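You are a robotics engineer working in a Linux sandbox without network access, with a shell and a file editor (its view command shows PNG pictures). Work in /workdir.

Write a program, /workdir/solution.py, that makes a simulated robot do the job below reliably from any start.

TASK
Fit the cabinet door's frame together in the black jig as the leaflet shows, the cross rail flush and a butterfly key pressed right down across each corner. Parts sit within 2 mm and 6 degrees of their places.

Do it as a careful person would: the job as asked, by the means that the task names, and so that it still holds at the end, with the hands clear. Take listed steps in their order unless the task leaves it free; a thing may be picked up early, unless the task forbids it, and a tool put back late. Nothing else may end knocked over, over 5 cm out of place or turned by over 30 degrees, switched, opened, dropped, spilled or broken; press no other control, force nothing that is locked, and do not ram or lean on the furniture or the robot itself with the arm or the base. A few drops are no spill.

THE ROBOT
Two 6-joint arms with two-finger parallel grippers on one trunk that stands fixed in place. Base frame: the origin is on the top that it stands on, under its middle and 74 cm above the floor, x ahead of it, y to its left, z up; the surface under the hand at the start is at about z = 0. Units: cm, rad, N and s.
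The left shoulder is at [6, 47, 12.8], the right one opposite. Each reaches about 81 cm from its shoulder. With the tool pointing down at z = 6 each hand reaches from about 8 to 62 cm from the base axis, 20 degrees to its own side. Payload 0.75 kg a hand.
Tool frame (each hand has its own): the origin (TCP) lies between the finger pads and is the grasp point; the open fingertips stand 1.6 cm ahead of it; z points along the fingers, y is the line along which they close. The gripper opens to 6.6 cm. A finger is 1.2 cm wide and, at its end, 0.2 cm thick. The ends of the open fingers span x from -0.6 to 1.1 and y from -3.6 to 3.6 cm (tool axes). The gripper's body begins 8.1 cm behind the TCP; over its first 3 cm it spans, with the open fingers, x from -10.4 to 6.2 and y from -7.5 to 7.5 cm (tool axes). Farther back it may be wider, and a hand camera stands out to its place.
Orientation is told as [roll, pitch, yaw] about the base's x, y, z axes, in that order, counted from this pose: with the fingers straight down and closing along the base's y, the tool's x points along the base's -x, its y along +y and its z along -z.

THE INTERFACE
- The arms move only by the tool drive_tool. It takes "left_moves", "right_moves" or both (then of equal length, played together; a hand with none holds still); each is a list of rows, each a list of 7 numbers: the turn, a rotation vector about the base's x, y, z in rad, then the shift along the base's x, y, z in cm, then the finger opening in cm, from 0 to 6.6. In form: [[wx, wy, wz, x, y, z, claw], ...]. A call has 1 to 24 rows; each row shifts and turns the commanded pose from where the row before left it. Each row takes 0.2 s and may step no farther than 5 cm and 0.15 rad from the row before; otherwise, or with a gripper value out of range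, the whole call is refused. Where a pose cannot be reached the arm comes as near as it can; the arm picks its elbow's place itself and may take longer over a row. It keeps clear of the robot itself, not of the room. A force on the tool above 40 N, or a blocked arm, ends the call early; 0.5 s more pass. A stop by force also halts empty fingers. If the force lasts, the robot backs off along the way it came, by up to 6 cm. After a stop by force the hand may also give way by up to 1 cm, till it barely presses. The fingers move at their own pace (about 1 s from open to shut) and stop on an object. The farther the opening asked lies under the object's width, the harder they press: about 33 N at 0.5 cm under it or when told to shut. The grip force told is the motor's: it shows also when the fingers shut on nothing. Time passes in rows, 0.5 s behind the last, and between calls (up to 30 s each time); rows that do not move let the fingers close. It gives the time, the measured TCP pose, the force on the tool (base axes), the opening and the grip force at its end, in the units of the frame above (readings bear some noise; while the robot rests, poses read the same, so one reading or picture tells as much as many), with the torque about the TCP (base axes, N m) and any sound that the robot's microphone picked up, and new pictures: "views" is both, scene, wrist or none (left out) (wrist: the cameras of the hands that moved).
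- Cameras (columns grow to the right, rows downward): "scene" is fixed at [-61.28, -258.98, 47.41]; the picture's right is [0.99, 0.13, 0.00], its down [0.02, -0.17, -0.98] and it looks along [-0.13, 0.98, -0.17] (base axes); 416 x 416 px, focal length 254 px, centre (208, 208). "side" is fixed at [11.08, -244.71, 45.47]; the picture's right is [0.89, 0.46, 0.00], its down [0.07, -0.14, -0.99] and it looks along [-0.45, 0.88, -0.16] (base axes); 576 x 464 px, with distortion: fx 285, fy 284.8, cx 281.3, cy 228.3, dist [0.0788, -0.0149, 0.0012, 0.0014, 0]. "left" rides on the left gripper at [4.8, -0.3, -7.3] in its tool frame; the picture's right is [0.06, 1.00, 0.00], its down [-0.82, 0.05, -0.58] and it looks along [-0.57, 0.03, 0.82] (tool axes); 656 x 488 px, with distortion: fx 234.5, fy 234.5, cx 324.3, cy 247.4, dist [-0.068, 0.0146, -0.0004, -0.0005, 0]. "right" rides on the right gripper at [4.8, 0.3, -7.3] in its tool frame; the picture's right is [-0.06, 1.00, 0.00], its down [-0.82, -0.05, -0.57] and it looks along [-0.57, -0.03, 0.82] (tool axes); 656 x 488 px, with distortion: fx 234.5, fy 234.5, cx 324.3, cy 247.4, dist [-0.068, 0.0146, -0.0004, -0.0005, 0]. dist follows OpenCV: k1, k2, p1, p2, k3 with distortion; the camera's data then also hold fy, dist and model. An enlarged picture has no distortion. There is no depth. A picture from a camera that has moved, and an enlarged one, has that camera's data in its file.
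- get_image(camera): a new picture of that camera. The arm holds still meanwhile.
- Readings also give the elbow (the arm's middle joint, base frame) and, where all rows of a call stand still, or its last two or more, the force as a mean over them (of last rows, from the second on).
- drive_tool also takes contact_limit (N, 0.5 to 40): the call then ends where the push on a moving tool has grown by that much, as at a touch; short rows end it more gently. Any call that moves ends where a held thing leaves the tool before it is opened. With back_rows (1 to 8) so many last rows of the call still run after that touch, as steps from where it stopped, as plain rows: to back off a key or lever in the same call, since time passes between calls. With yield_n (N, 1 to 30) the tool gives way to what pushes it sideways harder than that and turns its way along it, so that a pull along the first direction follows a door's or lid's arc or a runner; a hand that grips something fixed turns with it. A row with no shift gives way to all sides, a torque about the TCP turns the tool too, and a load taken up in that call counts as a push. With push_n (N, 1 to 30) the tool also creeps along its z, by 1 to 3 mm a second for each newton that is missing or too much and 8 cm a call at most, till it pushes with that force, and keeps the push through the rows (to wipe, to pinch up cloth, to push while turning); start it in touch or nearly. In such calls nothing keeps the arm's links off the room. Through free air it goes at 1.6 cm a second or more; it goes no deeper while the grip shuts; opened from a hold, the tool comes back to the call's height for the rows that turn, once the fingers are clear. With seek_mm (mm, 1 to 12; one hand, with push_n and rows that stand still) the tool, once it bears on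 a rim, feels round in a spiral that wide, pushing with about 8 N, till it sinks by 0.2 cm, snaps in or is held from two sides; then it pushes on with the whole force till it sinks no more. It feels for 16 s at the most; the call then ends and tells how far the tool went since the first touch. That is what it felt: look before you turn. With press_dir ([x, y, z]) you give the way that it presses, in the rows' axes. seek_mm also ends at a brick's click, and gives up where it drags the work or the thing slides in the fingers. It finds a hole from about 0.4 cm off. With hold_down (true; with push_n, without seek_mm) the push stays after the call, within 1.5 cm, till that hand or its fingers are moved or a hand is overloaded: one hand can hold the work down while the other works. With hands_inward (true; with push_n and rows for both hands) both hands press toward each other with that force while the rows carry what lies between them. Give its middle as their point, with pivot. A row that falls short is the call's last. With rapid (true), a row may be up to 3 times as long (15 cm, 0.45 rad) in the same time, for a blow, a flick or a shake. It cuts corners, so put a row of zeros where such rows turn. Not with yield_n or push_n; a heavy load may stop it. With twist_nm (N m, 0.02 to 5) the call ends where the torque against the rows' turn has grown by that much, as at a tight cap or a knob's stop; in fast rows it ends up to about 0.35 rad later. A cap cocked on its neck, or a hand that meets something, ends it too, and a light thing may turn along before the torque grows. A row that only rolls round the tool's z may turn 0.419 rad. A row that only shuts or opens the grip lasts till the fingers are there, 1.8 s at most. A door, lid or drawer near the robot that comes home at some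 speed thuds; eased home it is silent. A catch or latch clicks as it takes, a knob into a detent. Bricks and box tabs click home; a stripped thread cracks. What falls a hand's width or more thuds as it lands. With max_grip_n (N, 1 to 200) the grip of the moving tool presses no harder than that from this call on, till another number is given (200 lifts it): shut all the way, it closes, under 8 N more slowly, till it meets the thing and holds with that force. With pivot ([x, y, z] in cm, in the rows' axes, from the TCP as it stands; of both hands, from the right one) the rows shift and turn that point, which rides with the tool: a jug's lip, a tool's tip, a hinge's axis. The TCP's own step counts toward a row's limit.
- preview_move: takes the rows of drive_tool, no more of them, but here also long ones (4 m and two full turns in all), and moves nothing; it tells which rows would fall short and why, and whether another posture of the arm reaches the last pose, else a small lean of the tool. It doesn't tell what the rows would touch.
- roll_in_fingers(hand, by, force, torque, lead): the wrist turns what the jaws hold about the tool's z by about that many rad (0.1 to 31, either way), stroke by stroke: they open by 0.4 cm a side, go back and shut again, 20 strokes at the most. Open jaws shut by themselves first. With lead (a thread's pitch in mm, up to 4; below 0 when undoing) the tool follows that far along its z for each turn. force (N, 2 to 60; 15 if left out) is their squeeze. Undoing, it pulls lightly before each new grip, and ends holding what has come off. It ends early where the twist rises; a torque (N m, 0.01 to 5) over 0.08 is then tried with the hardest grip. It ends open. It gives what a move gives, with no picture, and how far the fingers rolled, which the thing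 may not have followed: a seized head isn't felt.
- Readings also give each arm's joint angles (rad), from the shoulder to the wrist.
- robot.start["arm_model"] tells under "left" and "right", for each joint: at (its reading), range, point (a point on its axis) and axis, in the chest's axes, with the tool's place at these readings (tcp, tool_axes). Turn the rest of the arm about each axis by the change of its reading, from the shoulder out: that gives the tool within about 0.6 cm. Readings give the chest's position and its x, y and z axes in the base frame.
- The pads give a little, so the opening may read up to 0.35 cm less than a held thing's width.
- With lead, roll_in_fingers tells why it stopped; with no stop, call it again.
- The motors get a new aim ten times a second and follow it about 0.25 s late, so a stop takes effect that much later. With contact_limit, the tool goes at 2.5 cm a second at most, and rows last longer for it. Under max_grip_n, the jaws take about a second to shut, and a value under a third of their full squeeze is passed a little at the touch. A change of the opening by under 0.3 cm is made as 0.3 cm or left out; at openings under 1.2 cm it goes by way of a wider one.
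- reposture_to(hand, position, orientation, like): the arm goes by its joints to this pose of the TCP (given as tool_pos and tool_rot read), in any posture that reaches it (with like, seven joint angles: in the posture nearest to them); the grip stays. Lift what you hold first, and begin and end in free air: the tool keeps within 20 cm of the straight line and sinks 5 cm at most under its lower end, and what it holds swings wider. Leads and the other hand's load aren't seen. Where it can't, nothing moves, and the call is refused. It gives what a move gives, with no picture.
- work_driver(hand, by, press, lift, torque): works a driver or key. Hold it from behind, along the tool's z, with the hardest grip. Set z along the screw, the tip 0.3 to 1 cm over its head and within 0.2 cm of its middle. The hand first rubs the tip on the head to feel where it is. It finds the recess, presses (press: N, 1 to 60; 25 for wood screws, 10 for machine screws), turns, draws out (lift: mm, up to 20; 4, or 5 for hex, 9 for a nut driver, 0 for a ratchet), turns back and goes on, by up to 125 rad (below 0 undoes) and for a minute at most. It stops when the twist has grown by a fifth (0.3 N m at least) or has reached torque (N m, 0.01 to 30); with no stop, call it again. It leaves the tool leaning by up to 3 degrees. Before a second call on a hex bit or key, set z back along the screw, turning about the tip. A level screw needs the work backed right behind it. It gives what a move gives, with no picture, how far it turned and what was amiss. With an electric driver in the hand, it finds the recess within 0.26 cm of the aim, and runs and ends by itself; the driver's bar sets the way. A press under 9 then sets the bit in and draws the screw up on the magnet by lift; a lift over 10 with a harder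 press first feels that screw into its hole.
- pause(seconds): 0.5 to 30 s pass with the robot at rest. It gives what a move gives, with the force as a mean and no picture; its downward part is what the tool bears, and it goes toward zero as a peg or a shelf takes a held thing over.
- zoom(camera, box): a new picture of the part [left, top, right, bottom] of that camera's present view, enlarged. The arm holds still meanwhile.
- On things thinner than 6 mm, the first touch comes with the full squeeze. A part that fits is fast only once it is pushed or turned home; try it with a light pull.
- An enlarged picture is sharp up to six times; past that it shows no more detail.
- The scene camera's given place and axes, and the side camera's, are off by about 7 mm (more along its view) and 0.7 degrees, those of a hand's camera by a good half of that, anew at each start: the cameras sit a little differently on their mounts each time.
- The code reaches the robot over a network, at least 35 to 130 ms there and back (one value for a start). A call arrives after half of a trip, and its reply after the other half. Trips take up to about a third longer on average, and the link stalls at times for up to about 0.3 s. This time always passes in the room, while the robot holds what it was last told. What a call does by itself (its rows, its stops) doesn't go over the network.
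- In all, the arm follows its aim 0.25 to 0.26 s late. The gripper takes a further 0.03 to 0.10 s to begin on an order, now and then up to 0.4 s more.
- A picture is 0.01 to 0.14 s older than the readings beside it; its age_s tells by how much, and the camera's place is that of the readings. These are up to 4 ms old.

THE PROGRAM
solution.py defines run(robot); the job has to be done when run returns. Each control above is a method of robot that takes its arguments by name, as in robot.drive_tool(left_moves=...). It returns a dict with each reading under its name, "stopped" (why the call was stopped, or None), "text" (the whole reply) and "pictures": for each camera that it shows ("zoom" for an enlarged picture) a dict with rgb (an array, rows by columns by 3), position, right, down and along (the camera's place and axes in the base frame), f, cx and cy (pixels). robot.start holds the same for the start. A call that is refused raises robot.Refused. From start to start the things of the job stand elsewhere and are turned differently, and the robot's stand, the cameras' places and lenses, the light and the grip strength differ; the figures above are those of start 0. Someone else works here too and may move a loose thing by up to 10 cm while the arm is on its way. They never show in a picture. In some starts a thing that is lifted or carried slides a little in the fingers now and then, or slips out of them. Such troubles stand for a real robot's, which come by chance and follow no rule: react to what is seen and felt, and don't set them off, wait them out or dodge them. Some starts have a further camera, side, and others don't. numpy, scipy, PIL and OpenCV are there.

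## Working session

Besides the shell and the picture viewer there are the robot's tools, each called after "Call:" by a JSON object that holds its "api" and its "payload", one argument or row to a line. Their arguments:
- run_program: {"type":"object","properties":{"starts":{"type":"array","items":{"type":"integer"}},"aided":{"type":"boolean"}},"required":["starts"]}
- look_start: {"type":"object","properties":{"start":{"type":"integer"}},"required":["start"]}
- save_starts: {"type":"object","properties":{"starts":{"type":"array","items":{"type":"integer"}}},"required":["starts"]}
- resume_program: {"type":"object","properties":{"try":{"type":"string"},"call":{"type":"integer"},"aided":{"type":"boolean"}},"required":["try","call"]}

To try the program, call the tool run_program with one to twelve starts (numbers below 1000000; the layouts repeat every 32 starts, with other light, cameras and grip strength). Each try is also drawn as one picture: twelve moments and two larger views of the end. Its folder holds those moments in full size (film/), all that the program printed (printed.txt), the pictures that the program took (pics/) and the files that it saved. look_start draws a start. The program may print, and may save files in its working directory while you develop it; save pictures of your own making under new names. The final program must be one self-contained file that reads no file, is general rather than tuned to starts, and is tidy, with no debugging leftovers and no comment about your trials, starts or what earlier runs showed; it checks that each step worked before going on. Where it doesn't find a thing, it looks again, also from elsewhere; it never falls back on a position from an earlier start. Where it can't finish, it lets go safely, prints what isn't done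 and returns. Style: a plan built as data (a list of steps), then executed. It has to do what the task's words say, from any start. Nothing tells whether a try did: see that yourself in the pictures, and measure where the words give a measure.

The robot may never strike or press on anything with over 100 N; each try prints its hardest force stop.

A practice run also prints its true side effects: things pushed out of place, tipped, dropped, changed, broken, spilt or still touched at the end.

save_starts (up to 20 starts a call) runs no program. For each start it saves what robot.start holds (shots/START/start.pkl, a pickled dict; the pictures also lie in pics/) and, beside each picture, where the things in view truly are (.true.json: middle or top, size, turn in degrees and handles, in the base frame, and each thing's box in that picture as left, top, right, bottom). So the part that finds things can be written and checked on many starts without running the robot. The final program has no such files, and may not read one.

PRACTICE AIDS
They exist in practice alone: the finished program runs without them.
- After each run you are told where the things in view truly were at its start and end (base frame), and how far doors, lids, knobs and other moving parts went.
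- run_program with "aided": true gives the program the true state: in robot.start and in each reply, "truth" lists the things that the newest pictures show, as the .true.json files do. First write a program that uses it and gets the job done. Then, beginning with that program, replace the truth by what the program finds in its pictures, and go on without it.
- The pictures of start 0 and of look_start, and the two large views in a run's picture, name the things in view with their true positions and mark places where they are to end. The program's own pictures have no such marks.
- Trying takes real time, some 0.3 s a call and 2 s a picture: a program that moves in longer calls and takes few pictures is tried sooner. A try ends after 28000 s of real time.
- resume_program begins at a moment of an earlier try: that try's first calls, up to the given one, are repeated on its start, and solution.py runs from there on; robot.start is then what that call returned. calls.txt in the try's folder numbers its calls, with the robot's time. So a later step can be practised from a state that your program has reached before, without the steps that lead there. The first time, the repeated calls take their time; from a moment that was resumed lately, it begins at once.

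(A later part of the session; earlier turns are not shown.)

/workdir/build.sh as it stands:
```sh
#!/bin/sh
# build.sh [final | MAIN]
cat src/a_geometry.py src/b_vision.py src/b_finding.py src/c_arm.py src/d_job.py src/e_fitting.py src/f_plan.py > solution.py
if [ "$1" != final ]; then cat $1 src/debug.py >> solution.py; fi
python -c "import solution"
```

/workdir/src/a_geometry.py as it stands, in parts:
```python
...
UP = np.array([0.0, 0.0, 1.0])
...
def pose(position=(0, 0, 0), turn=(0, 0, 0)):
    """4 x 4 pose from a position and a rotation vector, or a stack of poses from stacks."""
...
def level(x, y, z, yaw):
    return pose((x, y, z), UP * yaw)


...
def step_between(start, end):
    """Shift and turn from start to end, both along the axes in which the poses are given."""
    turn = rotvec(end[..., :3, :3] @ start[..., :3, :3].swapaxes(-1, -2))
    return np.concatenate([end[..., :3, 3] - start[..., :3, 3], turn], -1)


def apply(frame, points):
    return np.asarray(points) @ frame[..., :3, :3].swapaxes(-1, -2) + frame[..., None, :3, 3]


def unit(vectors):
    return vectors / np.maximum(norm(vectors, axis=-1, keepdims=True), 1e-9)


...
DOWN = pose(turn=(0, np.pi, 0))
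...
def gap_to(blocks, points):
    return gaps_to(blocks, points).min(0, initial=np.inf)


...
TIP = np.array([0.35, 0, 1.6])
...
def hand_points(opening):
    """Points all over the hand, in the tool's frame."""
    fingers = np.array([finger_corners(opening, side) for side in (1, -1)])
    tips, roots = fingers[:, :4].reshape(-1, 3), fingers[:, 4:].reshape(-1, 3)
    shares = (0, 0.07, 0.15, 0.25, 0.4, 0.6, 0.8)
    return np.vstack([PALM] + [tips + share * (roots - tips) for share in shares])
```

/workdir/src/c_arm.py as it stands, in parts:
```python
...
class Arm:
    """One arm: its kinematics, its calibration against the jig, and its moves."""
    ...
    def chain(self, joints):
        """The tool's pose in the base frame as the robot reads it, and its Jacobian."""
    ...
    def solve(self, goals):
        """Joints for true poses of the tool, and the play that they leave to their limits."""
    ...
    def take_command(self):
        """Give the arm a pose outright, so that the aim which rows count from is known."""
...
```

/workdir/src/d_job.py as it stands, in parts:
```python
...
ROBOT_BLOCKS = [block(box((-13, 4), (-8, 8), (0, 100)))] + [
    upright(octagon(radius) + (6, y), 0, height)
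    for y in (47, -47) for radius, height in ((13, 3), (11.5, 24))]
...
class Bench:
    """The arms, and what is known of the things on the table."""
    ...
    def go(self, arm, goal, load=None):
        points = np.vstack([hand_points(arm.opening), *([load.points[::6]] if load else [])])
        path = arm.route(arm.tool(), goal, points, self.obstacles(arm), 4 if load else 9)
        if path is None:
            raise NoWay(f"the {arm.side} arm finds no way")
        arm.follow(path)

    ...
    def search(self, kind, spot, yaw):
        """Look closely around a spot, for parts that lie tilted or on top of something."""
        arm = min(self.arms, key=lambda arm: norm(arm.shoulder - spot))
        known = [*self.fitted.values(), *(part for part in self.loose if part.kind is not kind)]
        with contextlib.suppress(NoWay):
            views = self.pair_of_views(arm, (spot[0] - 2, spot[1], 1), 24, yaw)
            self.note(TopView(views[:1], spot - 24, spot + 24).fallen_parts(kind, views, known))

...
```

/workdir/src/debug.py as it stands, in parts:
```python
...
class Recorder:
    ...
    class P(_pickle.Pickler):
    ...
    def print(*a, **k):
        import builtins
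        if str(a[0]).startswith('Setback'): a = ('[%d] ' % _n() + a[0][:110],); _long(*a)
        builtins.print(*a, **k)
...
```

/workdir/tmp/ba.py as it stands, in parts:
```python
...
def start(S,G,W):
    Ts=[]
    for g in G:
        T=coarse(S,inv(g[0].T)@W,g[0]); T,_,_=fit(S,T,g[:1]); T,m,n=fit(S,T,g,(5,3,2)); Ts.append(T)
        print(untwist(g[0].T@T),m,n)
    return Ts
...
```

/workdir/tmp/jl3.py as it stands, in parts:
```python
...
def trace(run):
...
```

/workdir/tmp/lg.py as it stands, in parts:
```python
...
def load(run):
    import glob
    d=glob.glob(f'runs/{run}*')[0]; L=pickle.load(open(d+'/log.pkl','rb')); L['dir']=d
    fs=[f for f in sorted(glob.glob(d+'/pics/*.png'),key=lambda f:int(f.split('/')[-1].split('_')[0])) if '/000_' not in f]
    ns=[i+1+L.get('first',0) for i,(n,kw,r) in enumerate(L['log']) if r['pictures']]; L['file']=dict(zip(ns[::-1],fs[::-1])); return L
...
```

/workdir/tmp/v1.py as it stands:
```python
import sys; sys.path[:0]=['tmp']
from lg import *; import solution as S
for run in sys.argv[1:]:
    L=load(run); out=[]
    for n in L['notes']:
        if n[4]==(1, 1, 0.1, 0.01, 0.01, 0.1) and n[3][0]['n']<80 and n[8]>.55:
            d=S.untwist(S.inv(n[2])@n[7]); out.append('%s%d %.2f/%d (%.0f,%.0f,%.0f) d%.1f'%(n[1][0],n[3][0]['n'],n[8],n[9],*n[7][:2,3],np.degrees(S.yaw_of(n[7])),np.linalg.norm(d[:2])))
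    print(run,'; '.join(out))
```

Call:
{"api": "run_program", "payload": {
  "starts": [3,4,5,6,7,8],
  "aided": true
}}

```text
start 3: the program ran to its end; ended at 735 s after 530 calls; force stops 0; side effects: none; picture: runs/040_start3/film.png
truly, at the start (base frame, cm): long maple rail middle [31.5, 21.5, 0.9], turned 0.0 degrees; long maple rail middle [38.6, 28.5, 0.9], turned 1.0 degrees; short maple side middle [31.4, -23.0, 0.9], turned -1.0 degrees; short maple side middle [19.3, -29.5, 0.9], turned 179.0 degrees; walnut cross rail middle [32.7, 43.0, 0.9], turned 77.0 degrees; walnut butterfly key middle [28.7, -37.3, 1.0], turned -18.0 degrees; walnut butterfly key middle [33.1, -30.7, 1.0], turned 115.0 degrees; walnut butterfly key middle [47.4, -29.9, 1.0], turned -129.0 degrees; cabinet door leaflet middle [57.1, -1.7, 13.3], turned -92.0 degrees; new sanding sleeve middle [26.0, 48.5, 3.8], turned -90.0 degrees
truly, at the end (base frame, cm): long maple rail middle [23.5, 0.0, 2.4], turned -90.0 degrees; long maple rail middle [38.5, 0.0, 2.4], turned 90.0 degrees; short maple side middle [31.0, -11.0, 2.4], turned 0.0 degrees; short maple side middle [31.0, 11.0, 2.4], turned 180.0 degrees; walnut cross rail middle [30.9, 0.0, 2.4], turned 0.0 degrees; walnut butterfly key middle [23.7, 10.8, 3.1], turned -136.0 degrees; walnut butterfly key middle [38.2, -10.9, 3.1], turned -135.0 degrees; walnut butterfly key middle [23.7, -10.8, 3.1], turned 135.0 degrees; spindle knob middle [33.0, 66.0, 18.7], turned -90.0 degrees; worn sanding sleeve middle [33.0, 66.0, 12.4], turned -90.0 degrees; new sanding sleeve middle [26.0, 48.5, 3.8], turned -90.0 degrees; maple guide bar middle [24.5, -82.0, 0.9], turned 0.0 degrees; blue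 scrap tray middle [29.0, 88.5, 1.8], turned -90.0 degrees; sanding machine leaflet middle [57.3, 87.5, 13.3], turned -90.0 degrees
[71] survey llsscbbbb tall 2 cal [6, 6]
l13/1 l9/0 s7/0 s15/0 s14/0 c12/3 b7/0 b9/1 b6/0 b9/0 The frame is fitted together.
calls 530 real 398 s, cpu 26 s

start 4: the program ran to its end; ended at 754 s after 513 calls; force stops 0; side effects: none; picture: runs/040_start4/film.png
truly, at the start (base frame, cm): long maple rail middle [34.1, 16.1, 0.9], turned 4.0 degrees; long maple rail middle [28.0, 27.5, 0.9], turned 0.0 degrees; short maple side middle [16.9, -19.5, 0.9], turned -94.0 degrees; short maple side middle [33.4, -28.2, 0.9], turned -17.0 degrees; walnut cross rail middle [48.3, 38.0, 0.9], turned 158.0 degrees; walnut butterfly key middle [21.2, -34.9, 1.0], turned -101.0 degrees; walnut butterfly key middle [25.0, -42.7, 1.0], turned -107.0 degrees; walnut butterfly key middle [46.5, -34.8, 1.0], turned -7.0 degrees; walnut butterfly key middle [45.1, -41.9, 1.0], turned 140.0 degrees; cabinet door leaflet middle [60.8, -12.9, 13.3], turned -87.0 degrees; new sanding sleeve middle [31.0, 43.5, 3.8], turned -90.0 degrees
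truly, at the end (base frame, cm): long maple rail middle [28.5, -5.0, 2.4], turned -90.0 degrees; long maple rail middle [43.5, -4.9, 2.4], turned 90.0 degrees; short maple side middle [35.9, -16.0, 2.4], turned 0.0 degrees; short maple side middle [36.0, 6.0, 2.4], turned -180.0 degrees; walnut cross rail middle [36.0, -5.0, 2.4], turned 0.0 degrees; walnut butterfly key middle [43.3, 5.9, 3.1], turned 136.0 degrees; walnut butterfly key middle [28.7, -15.8, 3.1], turned 134.0 degrees; walnut butterfly key middle [28.6, 5.8, 3.1], turned -135.0 degrees; worn sanding sleeve middle [38.0, 61.0, 12.4], turned -90.0 degrees; blue scrap tray middle [34.0, 83.5, 1.8], turned -90.0 degrees; maple guide bar middle [29.5, -87.0, 0.9], turned 0.0 degrees; new sanding sleeve middle [31.0, 43.5, 3.8], turned -90.0 degrees
[71] survey llsscbbbb tall 2 cal [6, 6]
l8/1 l9/1 s10/0 s21/1 c14/3 b6/0 b10/0 b10/1 b10/0 The frame is fitted together.
calls 513 real 399 s, cpu 25 s

start 5: the program ran to its end; ended at 958 s after 605 calls; force stops 0; side effects: none; picture: runs/040_start5/film.png
truly, at the start (base frame, cm): long maple rail middle [35.5, 17.0, 0.9], turned 0.0 degrees; long maple rail middle [21.1, 25.4, 0.9], turned 179.0 degrees; short maple side middle [26.3, -26.3, 0.9], turned 14.0 degrees; short maple side middle [44.1, -45.2, 0.9], turned -177.0 degrees; walnut cross rail middle [31.9, 33.3, 0.9], turned 159.0 degrees; walnut butterfly key middle [19.5, -52.2, 1.0], turned 92.0 degrees; walnut butterfly key middle [31.2, -44.1, 1.0], turned 27.0 degrees; walnut butterfly key middle [42.1, -25.6, 1.0], turned 105.0 degrees; walnut butterfly key middle [53.7, -35.6, 1.0], turned -143.0 degrees; cabinet door leaflet middle [61.8, -4.9, 13.3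], turned -90.0 degrees; new sanding sleeve middle [31.0, 43.5, 3.8], turned -90.0 degrees
truly, at the end (base frame, cm): long maple rail middle [28.5, -5.1, 2.4], turned -90.0 degrees; long maple rail middle [43.5, -4.9, 2.4], turned 90.0 degrees; short maple side middle [36.0, 6.0, 2.4], turned -180.0 degrees; short maple side middle [36.0, -16.0, 2.4], turned 0.0 degrees; walnut cross rail middle [36.0, -5.0, 2.4], turned 1.0 degrees; walnut butterfly key middle [28.7, -15.9, 3.1], turned 136.0 degrees; walnut butterfly key middle [43.3, 5.9, 3.1], turned 135.0 degrees; walnut butterfly key middle [28.6, 5.8, 3.1], turned -135.0 degrees; walnut butterfly key middle [43.3, -15.8, 3.1], turned 46.0 degrees; worn sanding sleeve middle [38.0, 61.0, 12.4], turned -90.0 degrees; new sanding sleeve middle [31.0, 43.5, 3.8], turned -90.0 degrees; blue scrap tray middle [34.0, 83.5, 1.8], turned -90.0 degrees; maple guide bar middle [29.5, -87.0, 0.9], turned 0.0 degrees
[76] survey llsscbbb tall 2 cal [6, 8]
l8/0 [120] Setback in 'fit the near rail': the long rail is no longer where it was
[162] survey lsscbbbb tall 2 cal [8, 8]
l14/1 s15/3   [245] TEXT ["right hand out of reach, approached as far as the arm can: row 1 (row 1: the arm can't take that pose from this posture; short by 0.0 cm and 0.052 rad)"]
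[245] Setback in 'fit the left side': the right arm was stopped (None)
[295] survey sscbbbb tall 2 cal [12, 8]
s13/1 c10/1 b7/1 b6/0 b9/0 b9/0 The frame is fitted together.
calls 605 real 506 s, cpu 62 s

start 6: the program ran to its end; ended at 828 s after 579 calls; force stops 0; side effects: none; picture: runs/040_start6/film.png
truly, at the start (base frame, cm): long maple rail middle [36.2, 6.1, 0.9], turned -6.0 degrees; long maple rail middle [35.7, 13.3, 0.9], turned 0.0 degrees; short maple side middle [12.7, -17.7, 0.9], turned 55.0 degrees; short maple side middle [40.6, -53.6, 0.9], turned 75.0 degrees; walnut cross rail middle [46.6, 20.8, 0.9], turned -2.0 degrees; walnut butterfly key middle [31.6, -48.6, 1.0], turned -171.0 degrees; walnut butterfly key middle [27.1, -41.3, 1.0], turned 9.0 degrees; walnut butterfly key middle [43.8, -36.0, 1.0], turned 108.0 degrees; walnut butterfly key middle [50.4, -39.5, 1.0], turned -163.0 degrees; new sanding sleeve middle [31.0, 33.5, 3.8], turned -90.0 degrees; cabinet door leaflet middle [62.4, -15.0, 13.3], turned -90.0 degrees
truly, at the end (base frame, cm): long maple rail middle [28.5, -15.1, 2.4], turned -90.0 degrees; long maple rail middle [43.5, -15.0, 2.4], turned 90.0 degrees; short maple side middle [36.0, -4.0, 2.4], turned -180.0 degrees; short maple side middle [36.0, -26.0, 2.4], turned 0.0 degrees; walnut cross rail middle [36.0, -15.0, 2.4], turned 0.0 degrees; walnut butterfly key middle [28.7, -25.9, 3.1], turned 135.0 degrees; worn sanding sleeve middle [38.0, 51.0, 12.4], turned -90.0 degrees; blue scrap tray middle [34.0, 73.5, 1.8], turned -90.0 degrees; maple guide bar middle [29.5, -97.0, 0.9], turned 0.0 degrees; new sanding sleeve middle [31.0, 33.5, 3.8], turned -90.0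 degrees; sanding machine leaflet middle [62.4, 72.5, 13.3], turned -90.0 degrees
[74] survey llsscbbbb tall 2 cal [6, 6]
l9/0 l10/0 l7/0 s12/0 s16/1 c10/0 c12/0 b6/0 b10/3 b15/2 b14/4 The frame is fitted together.
calls 579 real 446 s, cpu 30 s

start 7: the program ran to its end; ended at 1022 s after 659 calls; force stops 0; side effects: none; picture: runs/040_start7/film.png
truly, at the start (base frame, cm): long maple rail middle [29.2, 19.5, 0.9], turned -1.0 degrees; long maple rail middle [25.2, 28.2, 0.9], turned 170.0 degrees; short maple side middle [18.5, -22.6, 0.9], turned 87.0 degrees; short maple side middle [58.7, -40.2, 0.9], turned -95.0 degrees; walnut cross rail middle [49.9, 34.9, 0.9], turned -171.0 degrees; walnut butterfly key middle [19.3, -46.2, 1.0], turned 51.0 degrees; walnut butterfly key middle [24.4, -38.5, 1.0], turned 96.0 degrees; walnut butterfly key middle [36.2, -35.8, 1.0], turned 139.0 degrees; walnut butterfly key middle [35.9, -30.2, 1.0], turned 161.0 degrees; cabinet door leaflet middle [60.7, -4.8, 13.3], turned -90.0 degrees
truly, at the end (base frame, cm): long maple rail middle [43.5, -5.0, 2.4], turned 90.0 degrees; long maple rail middle [28.5, -5.1, 2.4], turned -90.0 degrees; short maple side middle [35.9, 6.0, 2.4], turned -180.0 degrees; short maple side middle [36.0, -16.0, 2.4], turned 0.0 degrees; walnut cross rail middle [36.0, -5.0, 2.4], turned 0.0 degrees; walnut butterfly key middle [19.3, -46.2, 1.0], turned 51.0 degrees; walnut butterfly key middle [43.3, -15.8, 3.1], turned -136.0 degrees; walnut butterfly key middle [28.6, 5.7, 3.1], turned -135.0 degrees; walnut butterfly key middle [43.3, 5.8, 3.1], turned 137.0 degrees; spindle knob middle [38.0, 61.0, 18.7], turned -90.0 degrees; clamping washer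 middle [38.0, 61.0, 17.0], turned -90.0 degrees; worn sanding sleeve middle [38.0, 61.0, 12.4], turned -90.0 degrees; blue scrap tray middle [34.0, 83.5, 1.8], turned -90.0 degrees; new sanding sleeve middle [31.0, 43.5, 3.8], turned -90.0 degrees; maple guide bar middle [29.5, -87.0, 0.9], turned 0.0 degrees
[71] survey llsscbbbb tall 2 cal [6, 6]
l7/0 [111] Setback in 'fit the near rail': the long rail is no longer where it was
[153] survey lsscbbbb tall 2 cal [8, 6]
l9/0 s17/1 ?l s13/0 c14/0 b6/0 b7/0 b10/0   [481] TEXT ["right hand out of reach, approached as far as the arm can: row 23 (row 23: the arm would meet the robot's body; short by 0.7 cm and 0.0 rad)"]
[481] Setback in 'fit the near right key': the right arm was stopped (None)
[523] survey b tall 2 cal [12, 16]
  [524] TEXT ["right hand out of reach, approached as far as the arm can: row 16 (row 16: the arm would meet the robot's body; short by 0.6 cm and 0.0 rad)"]
[524] Setback in 'fit the near right key': the right arm was stopped (None)
[567] survey b tall 2 cal [12, 16]
  [568] TEXT ["right hand out of reach, approached as far as the arm can: row 16 (row 16: the arm would meet the robot's body; short by 0.6 cm and 0.0 rad)"]
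[568] Setback in 'fit the near right key': the right arm was stopped (None)
[610] survey b tall 2 cal [12, 16]
  [611] TEXT ["right hand out of reach, approached as far as the arm can: row 18 (row 18: the arm would meet the robot's body; short by 1.7 cm and 0.0 rad)"]
[611] Setback in 'fit the near right key': the right arm was stopped (None)
[655] survey b tall 2 cal [12, 16]
Not done: fit the near right key; check the whole frame; take the hands clear
calls 659 real 544 s, cpu 83 s

start 8: the program ran to its end; ended at 889 s after 632 calls; force stops 0; side effects: none; picture: runs/040_start8/film.png
truly, at the start (base frame, cm): long maple rail middle [27.5, 21.4, 0.9], turned 3.0 degrees; long maple rail middle [38.3, 29.9, 0.9], turned 4.0 degrees; short maple side middle [26.1, -19.6, 0.9], turned 176.0 degrees; short maple side middle [32.7, -31.1, 0.9], turned 155.0 degrees; walnut cross rail middle [27.0, 43.1, 0.9], turned 179.0 degrees; walnut butterfly key middle [18.0, -33.2, 1.0], turned 142.0 degrees; walnut butterfly key middle [19.8, -45.1, 1.0], turned -156.0 degrees; walnut butterfly key middle [51.2, -29.5, 1.0], turned -96.0 degrees; walnut butterfly key middle [48.2, -34.2, 1.0], turned 151.0 degrees; cabinet door leaflet middle [56.9, -1.8, 13.3], turned -92.0 degrees; new sanding sleeve middle [26.0, 48.5, 3.8], turned -90.0 degrees
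truly, at the end (base frame, cm): long maple rail middle [23.5, -0.1, 2.4], turned -90.0 degrees; long maple rail middle [38.5, 0.0, 2.4], turned 90.0 degrees; short maple side middle [31.0, -11.0, 2.4], turned 0.0 degrees; short maple side middle [31.0, 11.0, 2.4], turned -180.0 degrees; walnut cross rail middle [31.0, 0.0, 2.4], turned -179.0 degrees; walnut butterfly key middle [38.3, 10.8, 3.1], turned -45.0 degrees; walnut butterfly key middle [23.7, -10.9, 3.1], turned 135.0 degrees; walnut butterfly key middle [38.3, -10.8, 3.1], turned -133.0 degrees; walnut butterfly key middle [23.7, 10.8, 3.1], turned -135.0 degrees; clamping washer middle [33.0, 66.0, 17.0], turned -90.0 degrees; worn sanding sleeve middle [33.0, 66.0, 12.4], turned -90.0 degrees; new sanding sleeve middle [26.0, 48.5, 3.8], turned -90.0 degrees; maple guide bar middle [24.5, -82.0, 0.9], turned 0.0 degrees; blue scrap tray middle [29.0, 88.5, 1.8], turned -90.0 degrees; sanding machine leaflet middle [57.4, 87.5, 13.3], turned -90.0 degrees
[72] survey llsscbbbb tall 2 cal [6, 6]
l8/0 l10/0 s13/0 s13/0 s14/1 [276] Setback in 'fit the cross rail': the cross rail is no longer where it was
[317] survey cbbbb tall 2 cal [12, 8]
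c12/1 b8/2 b16/1 b13/0 b10/0 b9/0 The frame is fitted together.
calls 632 real 455 s, cpu 32 s
```

```bash
cd /workdir && grep -v checkpoint runs/040_start7/long.txt | grep -E "near right key|search" | cut -c1-130; grep -v checkpoint runs/040_start5/long.txt | grep -B7 -A3 '\[245\] Setback' | cut -c1-200;  python tmp/v1.py 040_start5 | tr ';' '\n' | grep K; cat > tmp/s2.py <<'EOF'
import sys; sys.path[:0]=['tmp']
from jl3 import *
run=sys.argv[1]; D=trace(run); L=load(run)
st=dict(L['start']); st['pictures']=pickle.load(open('shots/0/start.pkl','rb'))['pictures']
for d in D:
    r=L['log'][d['k']-1][2]
    if 'out of reach' in r['text']:
        A=S.Arm(type('R',(),dict(start=st)),d['side']); import re; row=int(re.search(r'can: row (\d+)',r['text'])[1]); print(d['k'],d['n'],row)
        for q in (d['aims'][row-1],d['aims'][row],d['aims'][-1],d['q']):
            T=A.chain(q)[0]; P=S.apply(T,S.hand_points(4.4)); rr=np.hypot(*(P[:,:2]-A.pivots[1,:2]).T); i=rr.argmin()
            print('  q',q.round(2),'tcp',T[:3,3].round(1),'nearest',rr[i].round(1),'z',P[i,2].round(1),S.hand_points(4.4)[i].round(1))
EOF
python tmp/s2.py 040_start7;  python tmp/s2.py 040_start5
```

```text
[480] near right key right cost 2.5 lean 0.30 spot 0.0 
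[481] Setback in 'fit the near right key': the right arm was stopped (None)
[523] near right key right cost 2.8 lean 0.30 spot 0.0 
[524] Setback in 'fit the near right key': the right arm was stopped (None)
[567] near right key right cost 3.6 lean 0.30 spot 0.0 
[568] Setback in 'fit the near right key': the right arm was stopped (None)
[610] near right key right cost 3.6 lean 0.45 spot 0.0 RELAY -20 0 -2
[611] Setback in 'fit the near right key': the right arm was stopped (None)
[204] left side right cost 2.2 lean 0.30 spot 1.5 
  [209] locate S1.00/214 -0.02 0.03 -0.04 0.00
  [216] locate S1.00/195 0.03 -0.03 -0.00 0.00
  [224] load w 3.92 S0.95/136 S0.95/135 S0.95/136 0.046 -0.121 -0.024 0.001 0.000 -0.006
  [227] load w 3.92 S0.77/135 S0.77/135 S0.77/135 0.002 0.011 0.016 0.001 0.000 0.001
  [227] gauge J0.88/90 0.002 -0.001 0.049 0.001 -0.001 -0.000
  [244] settle True n 15 wig 3 -0.2,-0.2,8.6(-4) -0.3,-0.2,8.5(2) 0.1,-0.6,7.0(-0) 0.1,-0.6,7.0(4) -0.0,-1.5,5.8*(3) -0.2,-1.7,5.1(8) -0.2,-1.9,4.8*(7) 1.3,-1.6,0.2*(5) 20 36 -9 F 0 10 7
[245] Setback in 'fit the left side': the right arm was stopped (None)
  [295] search short side -0 11 -0 cpu 5 -0.1 11.0 0.0 t0.01 | 8.1 -40.2 -1.4 t0.01
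[295] survey sscbbbb tall 2 cal [12, 8]
  [299] confirm left side True S0.95/519 S0.96/519 0.12 0.00 0.01 0.010 -0.004 -0.001
 K65 0.91/78 (18,-31,38) d0.1
 K63 0.93/122 (-5,-39,26) d0.1
 K65 0.99/70 (6,-21,105) d0.0
 K31 0.56/70 (-10,40,143) d0.2
481 24 23
  q [-0.17 -0.48  2.47  0.13  1.44  0.44] tcp [ 19.6 -46.9  11. ] nearest 9.3 z 19.5 [ 4.  -7.5 -7.5]
  q [-0.17 -0.45  2.51  0.13  1.37  0.43] tcp [ 19.6 -46.8   9.4] nearest 9.3 z 17.8 [ 4.  -7.5 -7.5]
  q [-0.17 -0.42  2.54  0.13  1.29  0.42] tcp [ 19.6 -46.8   7.7] nearest 9.3 z 16.2 [ 4.  -7.5 -7.5]
  q [-0.17 -0.46  2.49  0.13  1.4   0.44] tcp [ 19.7 -46.8  10.1] nearest 9.3 z 18.6 [ 4.  -7.5 -7.5]
524 19 16
  q [-0.17 -0.47  2.45  0.13  1.44  0.4 ] tcp [ 20.  -46.8  11.2] nearest 9.6 z 19.9 [ 6.2 -2.2 -7.2]
  q [-0.17 -0.44  2.49  0.13  1.37  0.39] tcp [ 20.  -46.8   9.5] nearest 9.6 z 18.2 [ 6.2 -2.2 -7.2]
  q [-0.17 -0.39  2.55  0.14  1.25  0.38] tcp [ 20.  -46.8   7. ] nearest 9.7 z 15.7 [ 6.2 -2.2 -7.2]
  q [-0.18 -0.46  2.48  0.13  1.39  0.4 ] tcp [ 19.9 -46.9  10.1] nearest 9.5 z 18.8 [ 6.2 -2.2 -7.2]
568 19 16
  q [-0.17 -0.47  2.45  0.13  1.44  0.41] tcp [ 20.  -46.8  11.2] nearest 9.6 z 19.9 [ 6.2 -2.2 -7.2]
  q [-0.17 -0.44  2.49  0.13  1.37  0.4 ] tcp [ 20.  -46.8   9.5] nearest 9.6 z 18.2 [ 6.2 -2.2 -7.2]
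  q [-0.17 -0.38  2.55  0.13  1.26  0.38] tcp [ 20.  -46.8   7. ] nearest 9.7 z 15.7 [ 6.2 -2.2 -7.2]
  q [-0.17 -0.45  2.48  0.13  1.39  0.4 ] tcp [ 20.  -46.9  10.1] nearest 9.6 z 18.9 [ 6.2 -2.2 -7.2]
611 20 18
  q [ 0.41 -0.33  2.45 -0.21  1.44 -0.45] tcp [ 20.2 -45.4   9.6] nearest 10.0 z 18.2 [ 4.   7.5 -7.5]
  q [ 0.41 -0.29  2.48 -0.22  1.37 -0.43] tcp [ 20.2 -45.4   7.9] nearest 10.0 z 16.5 [ 4.   7.5 -7.5]
  q [ 0.41 -0.27  2.5  -0.22  1.33 -0.43] tcp [ 20.2 -45.4   7.1] nearest 10.0 z 15.6 [ 4.   7.5 -7.5]
  q [ 0.4  -0.33  2.45 -0.21  1.45 -0.45] tcp [ 20.2 -45.5   9.7] nearest 10.0 z 18.3 [ 4.   7.5 -7.5]
245 2 1
  q [ 1.18  0.92  0.79 -0.32  1.35 -1.89] tcp [34.   5.2  3.2] nearest 50.2 z 13.1 [ -2.5   7.5 -11. ]
  q [ 1.18  0.92  0.79 -0.32  1.35 -1.89] tcp [34.   5.2  3.2] nearest 50.2 z 13.1 [ -2.5   7.5 -11. ]
  q [ 1.18  0.92  0.79 -0.32  1.35 -1.89] tcp [34.   5.2  3.2] nearest 50.2 z 13.1 [ -2.5   7.5 -11. ]
  q [ 1.2   0.92  0.78 -0.32  1.33 -1.87] tcp [33.3  6.2  3.5] nearest 50.5 z 13.0 [ -2.5   7.5 -11. ]
```

```bash
cd /workdir && python - <<'EOF'
import sys; sys.path[:0]=['tmp']
from lg import *
L=load('040_start5'); print(L['log'][244][1]); print(L['log'][244][2]['text'][:900]); print(L['log'][243][2]['text'][:400])
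EOF
cat > tmp/main.py <<'EOF'


def run(robot):
    import pickle, re
    b = Bench(robot); rng = np.random.default_rng(0); out = []
    for arm in b.arms: arm.take_command()
    arm = b.arms[1]; b.go(b.arms[0], b.arms[0].origin @ pose((25, 65, 32)) @ DOWN); b.go(arm, pose((32, -47, 20)) @ DOWN)
    while len(out) < 420:
        near = len(out) < 300
        r, a = (rng.uniform(10.5, 19), rng.uniform(-2, 2)) if near else (rng.uniform(4, 16), rng.uniform(-1.7, 0.3))
        spot = np.array([6, -47] if near else [0, 0]) + r * np.array([np.cos(a), np.sin(a)])
        goal = level(*spot, rng.choice([1.0, 1.0, 6.0]), rng.uniform(-np.pi, np.pi)) @ pose(turn=(0, rng.uniform(-.8, .8), 0)) @ DOWN @ pose(-TIP)
        P = apply(goal, hand_points(4.4)); gap = gap_to(ROBOT_BLOCKS, P).min()
        q, play = arm.solve(goal)
        if play < 0.05 or not -4.5 < gap < 2.5 or P[:, 2].min() < 0.2: continue
        away = unit((goal[:3, 3] - ([6, -47, 0] if near else [0, 0, 0])) * (1, 1, 0))
        via = pose(away * 6 + UP * 6) @ goal
        qv = arm.solve(via)[0]
        tools = np.array([*arm.chain(np.linspace(arm.aim, qv, 5))[0], goal])
        rows = [[*map(float, np.roll(s, 3)), 4.4] for s in step_between(tools[:-1], tools[1:])]
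        t = robot.preview_move(right_moves=rows)['text']
        out.append((goal, q, gap, t))
        if len(out) < 4: print(gap, t[:400])
    pickle.dump(out, open('prev.pkl', 'wb'))
EOF
./build.sh tmp/main.py; cat runs/040_start5/calls.txt | head -3
```

```text
{'right_moves': [[0.0, 0.0, 0.0, 0.0, 0.0, 0.0, 5.2], [0.0, 0.0, 0.0, 0.0, 0.0, 0.0, 5.2]]}
time: 415.7
left_tool_pos: [25.69, 66.66, 32.11]
left_tool_rot: [-0.028, -0.035, 0.816]
left_contact_force: [-0.8, -1.2, -0.2]
left_mean force: [0.0, -0.93, -0.39]
left_torque: [0.02, -0.05, 0.01]
left_grip_width: 6.59
left_gripper_force: 0.0
left_joint angles: [-0.805, -0.248, 0.0, 1.524, 0.028, 1.831, 0.019]
left_elbow: [4.89, 45.91, 43.29]
right_tool_pos: [33.34, 6.22, 3.47]
right_tool_rot: [-0.002, 0.334, 3.126]
right_contact_force: [0.5, -1.3, -0.4]
right_mean force: [0.04, -0.41, -0.18]
right_torque: [0.05, 0.09, 0.04]
right_grip_width: 5.22
right_gripper_force: 0.1
right_joint angles: [1.199, 0.92, 0.0, 0.782, -0.321, 1.33, -1.869]
right_elbow: [15.98, -21.37, 26.2]
right hand out of reach, approached as far as the arm can: row 1 (row 1: the arm can't take that pose from this posture; short by 0.0 cm and 0.052 rad)
right joints allow a turn about the tool's z of: [4.887, -1.047]
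c
time: 414.3
left_tool_pos: [25.69, 66.66, 32.11]
left_tool_rot: [-0.028, -0.035, 0.816]
left_contact_force: [0.3, -0.6, -0.7]
left_torque: [0.0, -0.02, 0.05]
left_grip_width: 6.59
left_gripper_force: 0.0
left_joint angles: [-0.805, -0.248, 0.0, 1.524, 0.028, 1.831, 0.019]
left_elbow: [4.89, 45.91, 43.29]
right_tool_pos: [33.32, 6.22, 3.45]
right_tool_rot: [-0.002, 0.332, 3.126]
right_contact_force
1 0.9 s reposture_to
2 1.9 s drive_tool
3 2.9 s drive_tool
```

Call:
{"api": "resume_program", "payload": {
  "try": "040_start5",
  "call": 1,
  "aided": true
}}

```text
start 5: the program ran to its end; ended at 1 s after 0 calls; force stops 0; side effects: none; picture: runs/041_start5/film.png
truly, at the start (base frame, cm): long maple rail middle [35.5, 17.0, 0.9], turned 0.0 degrees; long maple rail middle [21.1, 25.4, 0.9], turned 179.0 degrees; short maple side middle [26.3, -26.3, 0.9], turned 14.0 degrees; short maple side middle [44.1, -45.2, 0.9], turned -177.0 degrees; walnut cross rail middle [31.9, 33.3, 0.9], turned 159.0 degrees; walnut butterfly key middle [19.5, -52.2, 1.0], turned 92.0 degrees; walnut butterfly key middle [31.2, -44.1, 1.0], turned 27.0 degrees; walnut butterfly key middle [42.1, -25.6, 1.0], turned 105.0 degrees; walnut butterfly key middle [53.7, -35.6, 1.0], turned -143.0 degrees; cabinet door leaflet middle [61.8, -4.9, 13.3], turned -90.0 degrees; new sanding sleeve middle [31.0, 43.5, 3.8], turned -90.0 degrees
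truly, at the end (base frame, cm): long maple rail middle [35.5, 17.0, 0.9], turned 0.0 degrees; long maple rail middle [21.1, 25.4, 0.9], turned 179.0 degrees; short maple side middle [26.3, -26.3, 0.9], turned 14.0 degrees; short maple side middle [44.1, -45.2, 0.9], turned -177.0 degrees; walnut cross rail middle [31.9, 33.3, 0.9], turned 159.0 degrees; walnut butterfly key middle [19.5, -52.2, 1.0], turned 92.0 degrees; walnut butterfly key middle [31.2, -44.1, 1.0], turned 27.0 degrees; walnut butterfly key middle [42.1, -25.6, 1.0], turned 105.0 degrees; walnut butterfly key middle [53.7, -35.6, 1.0], turned -143.0 degrees; cabinet door leaflet middle [61.8, -4.9, 13.3], turned -90.0 degrees; new sanding sleeve middle [31.0, 43.5, 3.8], turned -90.0 degrees
Traceback (most recent call last):
  File "solution.py", line 1514, in run
    try: _run(rec)
         ~~~~^^^^^
  File "solution.py", line 1457, in run
    b = Bench(robot); rng = np.random.default_rng(0); out = []
  File "solution.py", line 934, in __init__
    self.arms = [Arm(robot, side) for side in ("left", "right")]
                 ~~~^^^^^^^^^^^^^
  File "solution.py", line 619, in __init__
    self.mount = inv(self.chain(self.joints)[0]) @ camera_pose(start["pictures"][side])
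                                                               ~~~~~~~~~~~~~~~~~^^^^^^
KeyError: 'left'
calls 0 real 0 s, cpu 0 s
```

```bash
cd /workdir && python - <<'EOF'
import sys; sys.path[:0]=['tmp']
from lg import *
L=load('040_start5'); print(L['log'][244][2]['text'][800:1300].split('truth')[0])
import glob,re
for d in sorted(glob.glob('runs/*/log.pkl')):
    try: L=pickle.load(open(d,'rb'))
    except Exception: continue
    if not isinstance(L,dict) or 'log' not in L: continue
    for i,e in enumerate(L['log']):
        t=e[2].get('text','')
        if 'this posture' in t: print(d,i+1,re.findall(r'row \d+ \(.*',t))
EOF
```

```text
e; short by 0.0 cm and 0.052 rad)
right joints allow a turn about the tool's z of: [4.887, -1.047]
chest position: [-0.02, -0.0, 12.8]
chest axes: [[1.0, 0.0, 0.0], [0.0, 1.0, 0.0], [0.0, 0.0, 1.0]]
runs/040_start5/log.pkl 245 ["row 1 (row 1: the arm can't take that pose from this posture; short by 0.0 cm and 0.052 rad)"]
```

Call:
{"api": "resume_program", "payload": {
  "try": "040_start5",
  "call": 0,
  "aided": true
}}

```text
refused: call: 1 to 605 in that try
```

```bash
cd /workdir && cat build.sh && wc -l src/*.py && ls tmp runs | head -120
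```

```text
#!/bin/sh
# build.sh [final | MAIN]
cat src/a_geometry.py src/b_vision.py src/b_finding.py src/c_arm.py src/d_job.py src/e_fitting.py src/f_plan.py > solution.py
if [ "$1" != final ]; then cat $1 src/debug.py >> solution.py; fi
python -c "import solution"
  282 src/a_geometry.py
  147 src/b_finding.py
  154 src/b_vision.py
  292 src/c_arm.py
  272 src/d_job.py
  114 src/debug.py
  254 src/e_fitting.py
   51 src/f_plan.py
 1566 total
runs:
003_start0
004_start0
005_start0
006_start0
007_start0
008_start0
009_start0
009_start2
010_start0
011_start0
012_start0
012_start2
013_start3
014_start16
015_start12
015_start14
015_start19
015_start20
015_start22
015_start27
015_start28
015_start29
015_start7
015_start9
016_start0
017_start0
018_start0
019_start0
020_start0
021_start0
022_start0
023_start0
024_start0
025_start0
026_start0
027_start0
028_start0
029_start0
030_start0
031_start0
032_start0
033_start0
034_start0
034_start1
034_start2
035_start0
036_start1
037_start0
037_start1
037_start2
038_start0
038_start12
038_start14
038_start2
039_start0
039_start12
039_start14
039_start2
040_start3
040_start4
040_start5
040_start6
040_start7
040_start8
041_start5

tmp:
a.png
b.png
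ba.py
ba2.py
c1.py
c2.py
c3.py
c4.py
cal.pkl
cal.py
cal2.py
cl.py
e.py
e1.py
e2.py
e3.py
f1.py
f2.py
fg.py
fr.py
fr2.py
jl.py
jl2.py
jl3.py
k1.py
lag.pkl
layouts.txt
lg.py
m0.png
m1.png
m2.png
m3.png
main.py
main0.py
mont.py
o1.txt
o2.txt
ov.py
p1.py
p2.py
rect.py
replay
replay.py
s1.py
s2.py
src_037
sum.py
t1.py
t2.py
t3.py
t4.py
t5.py
```

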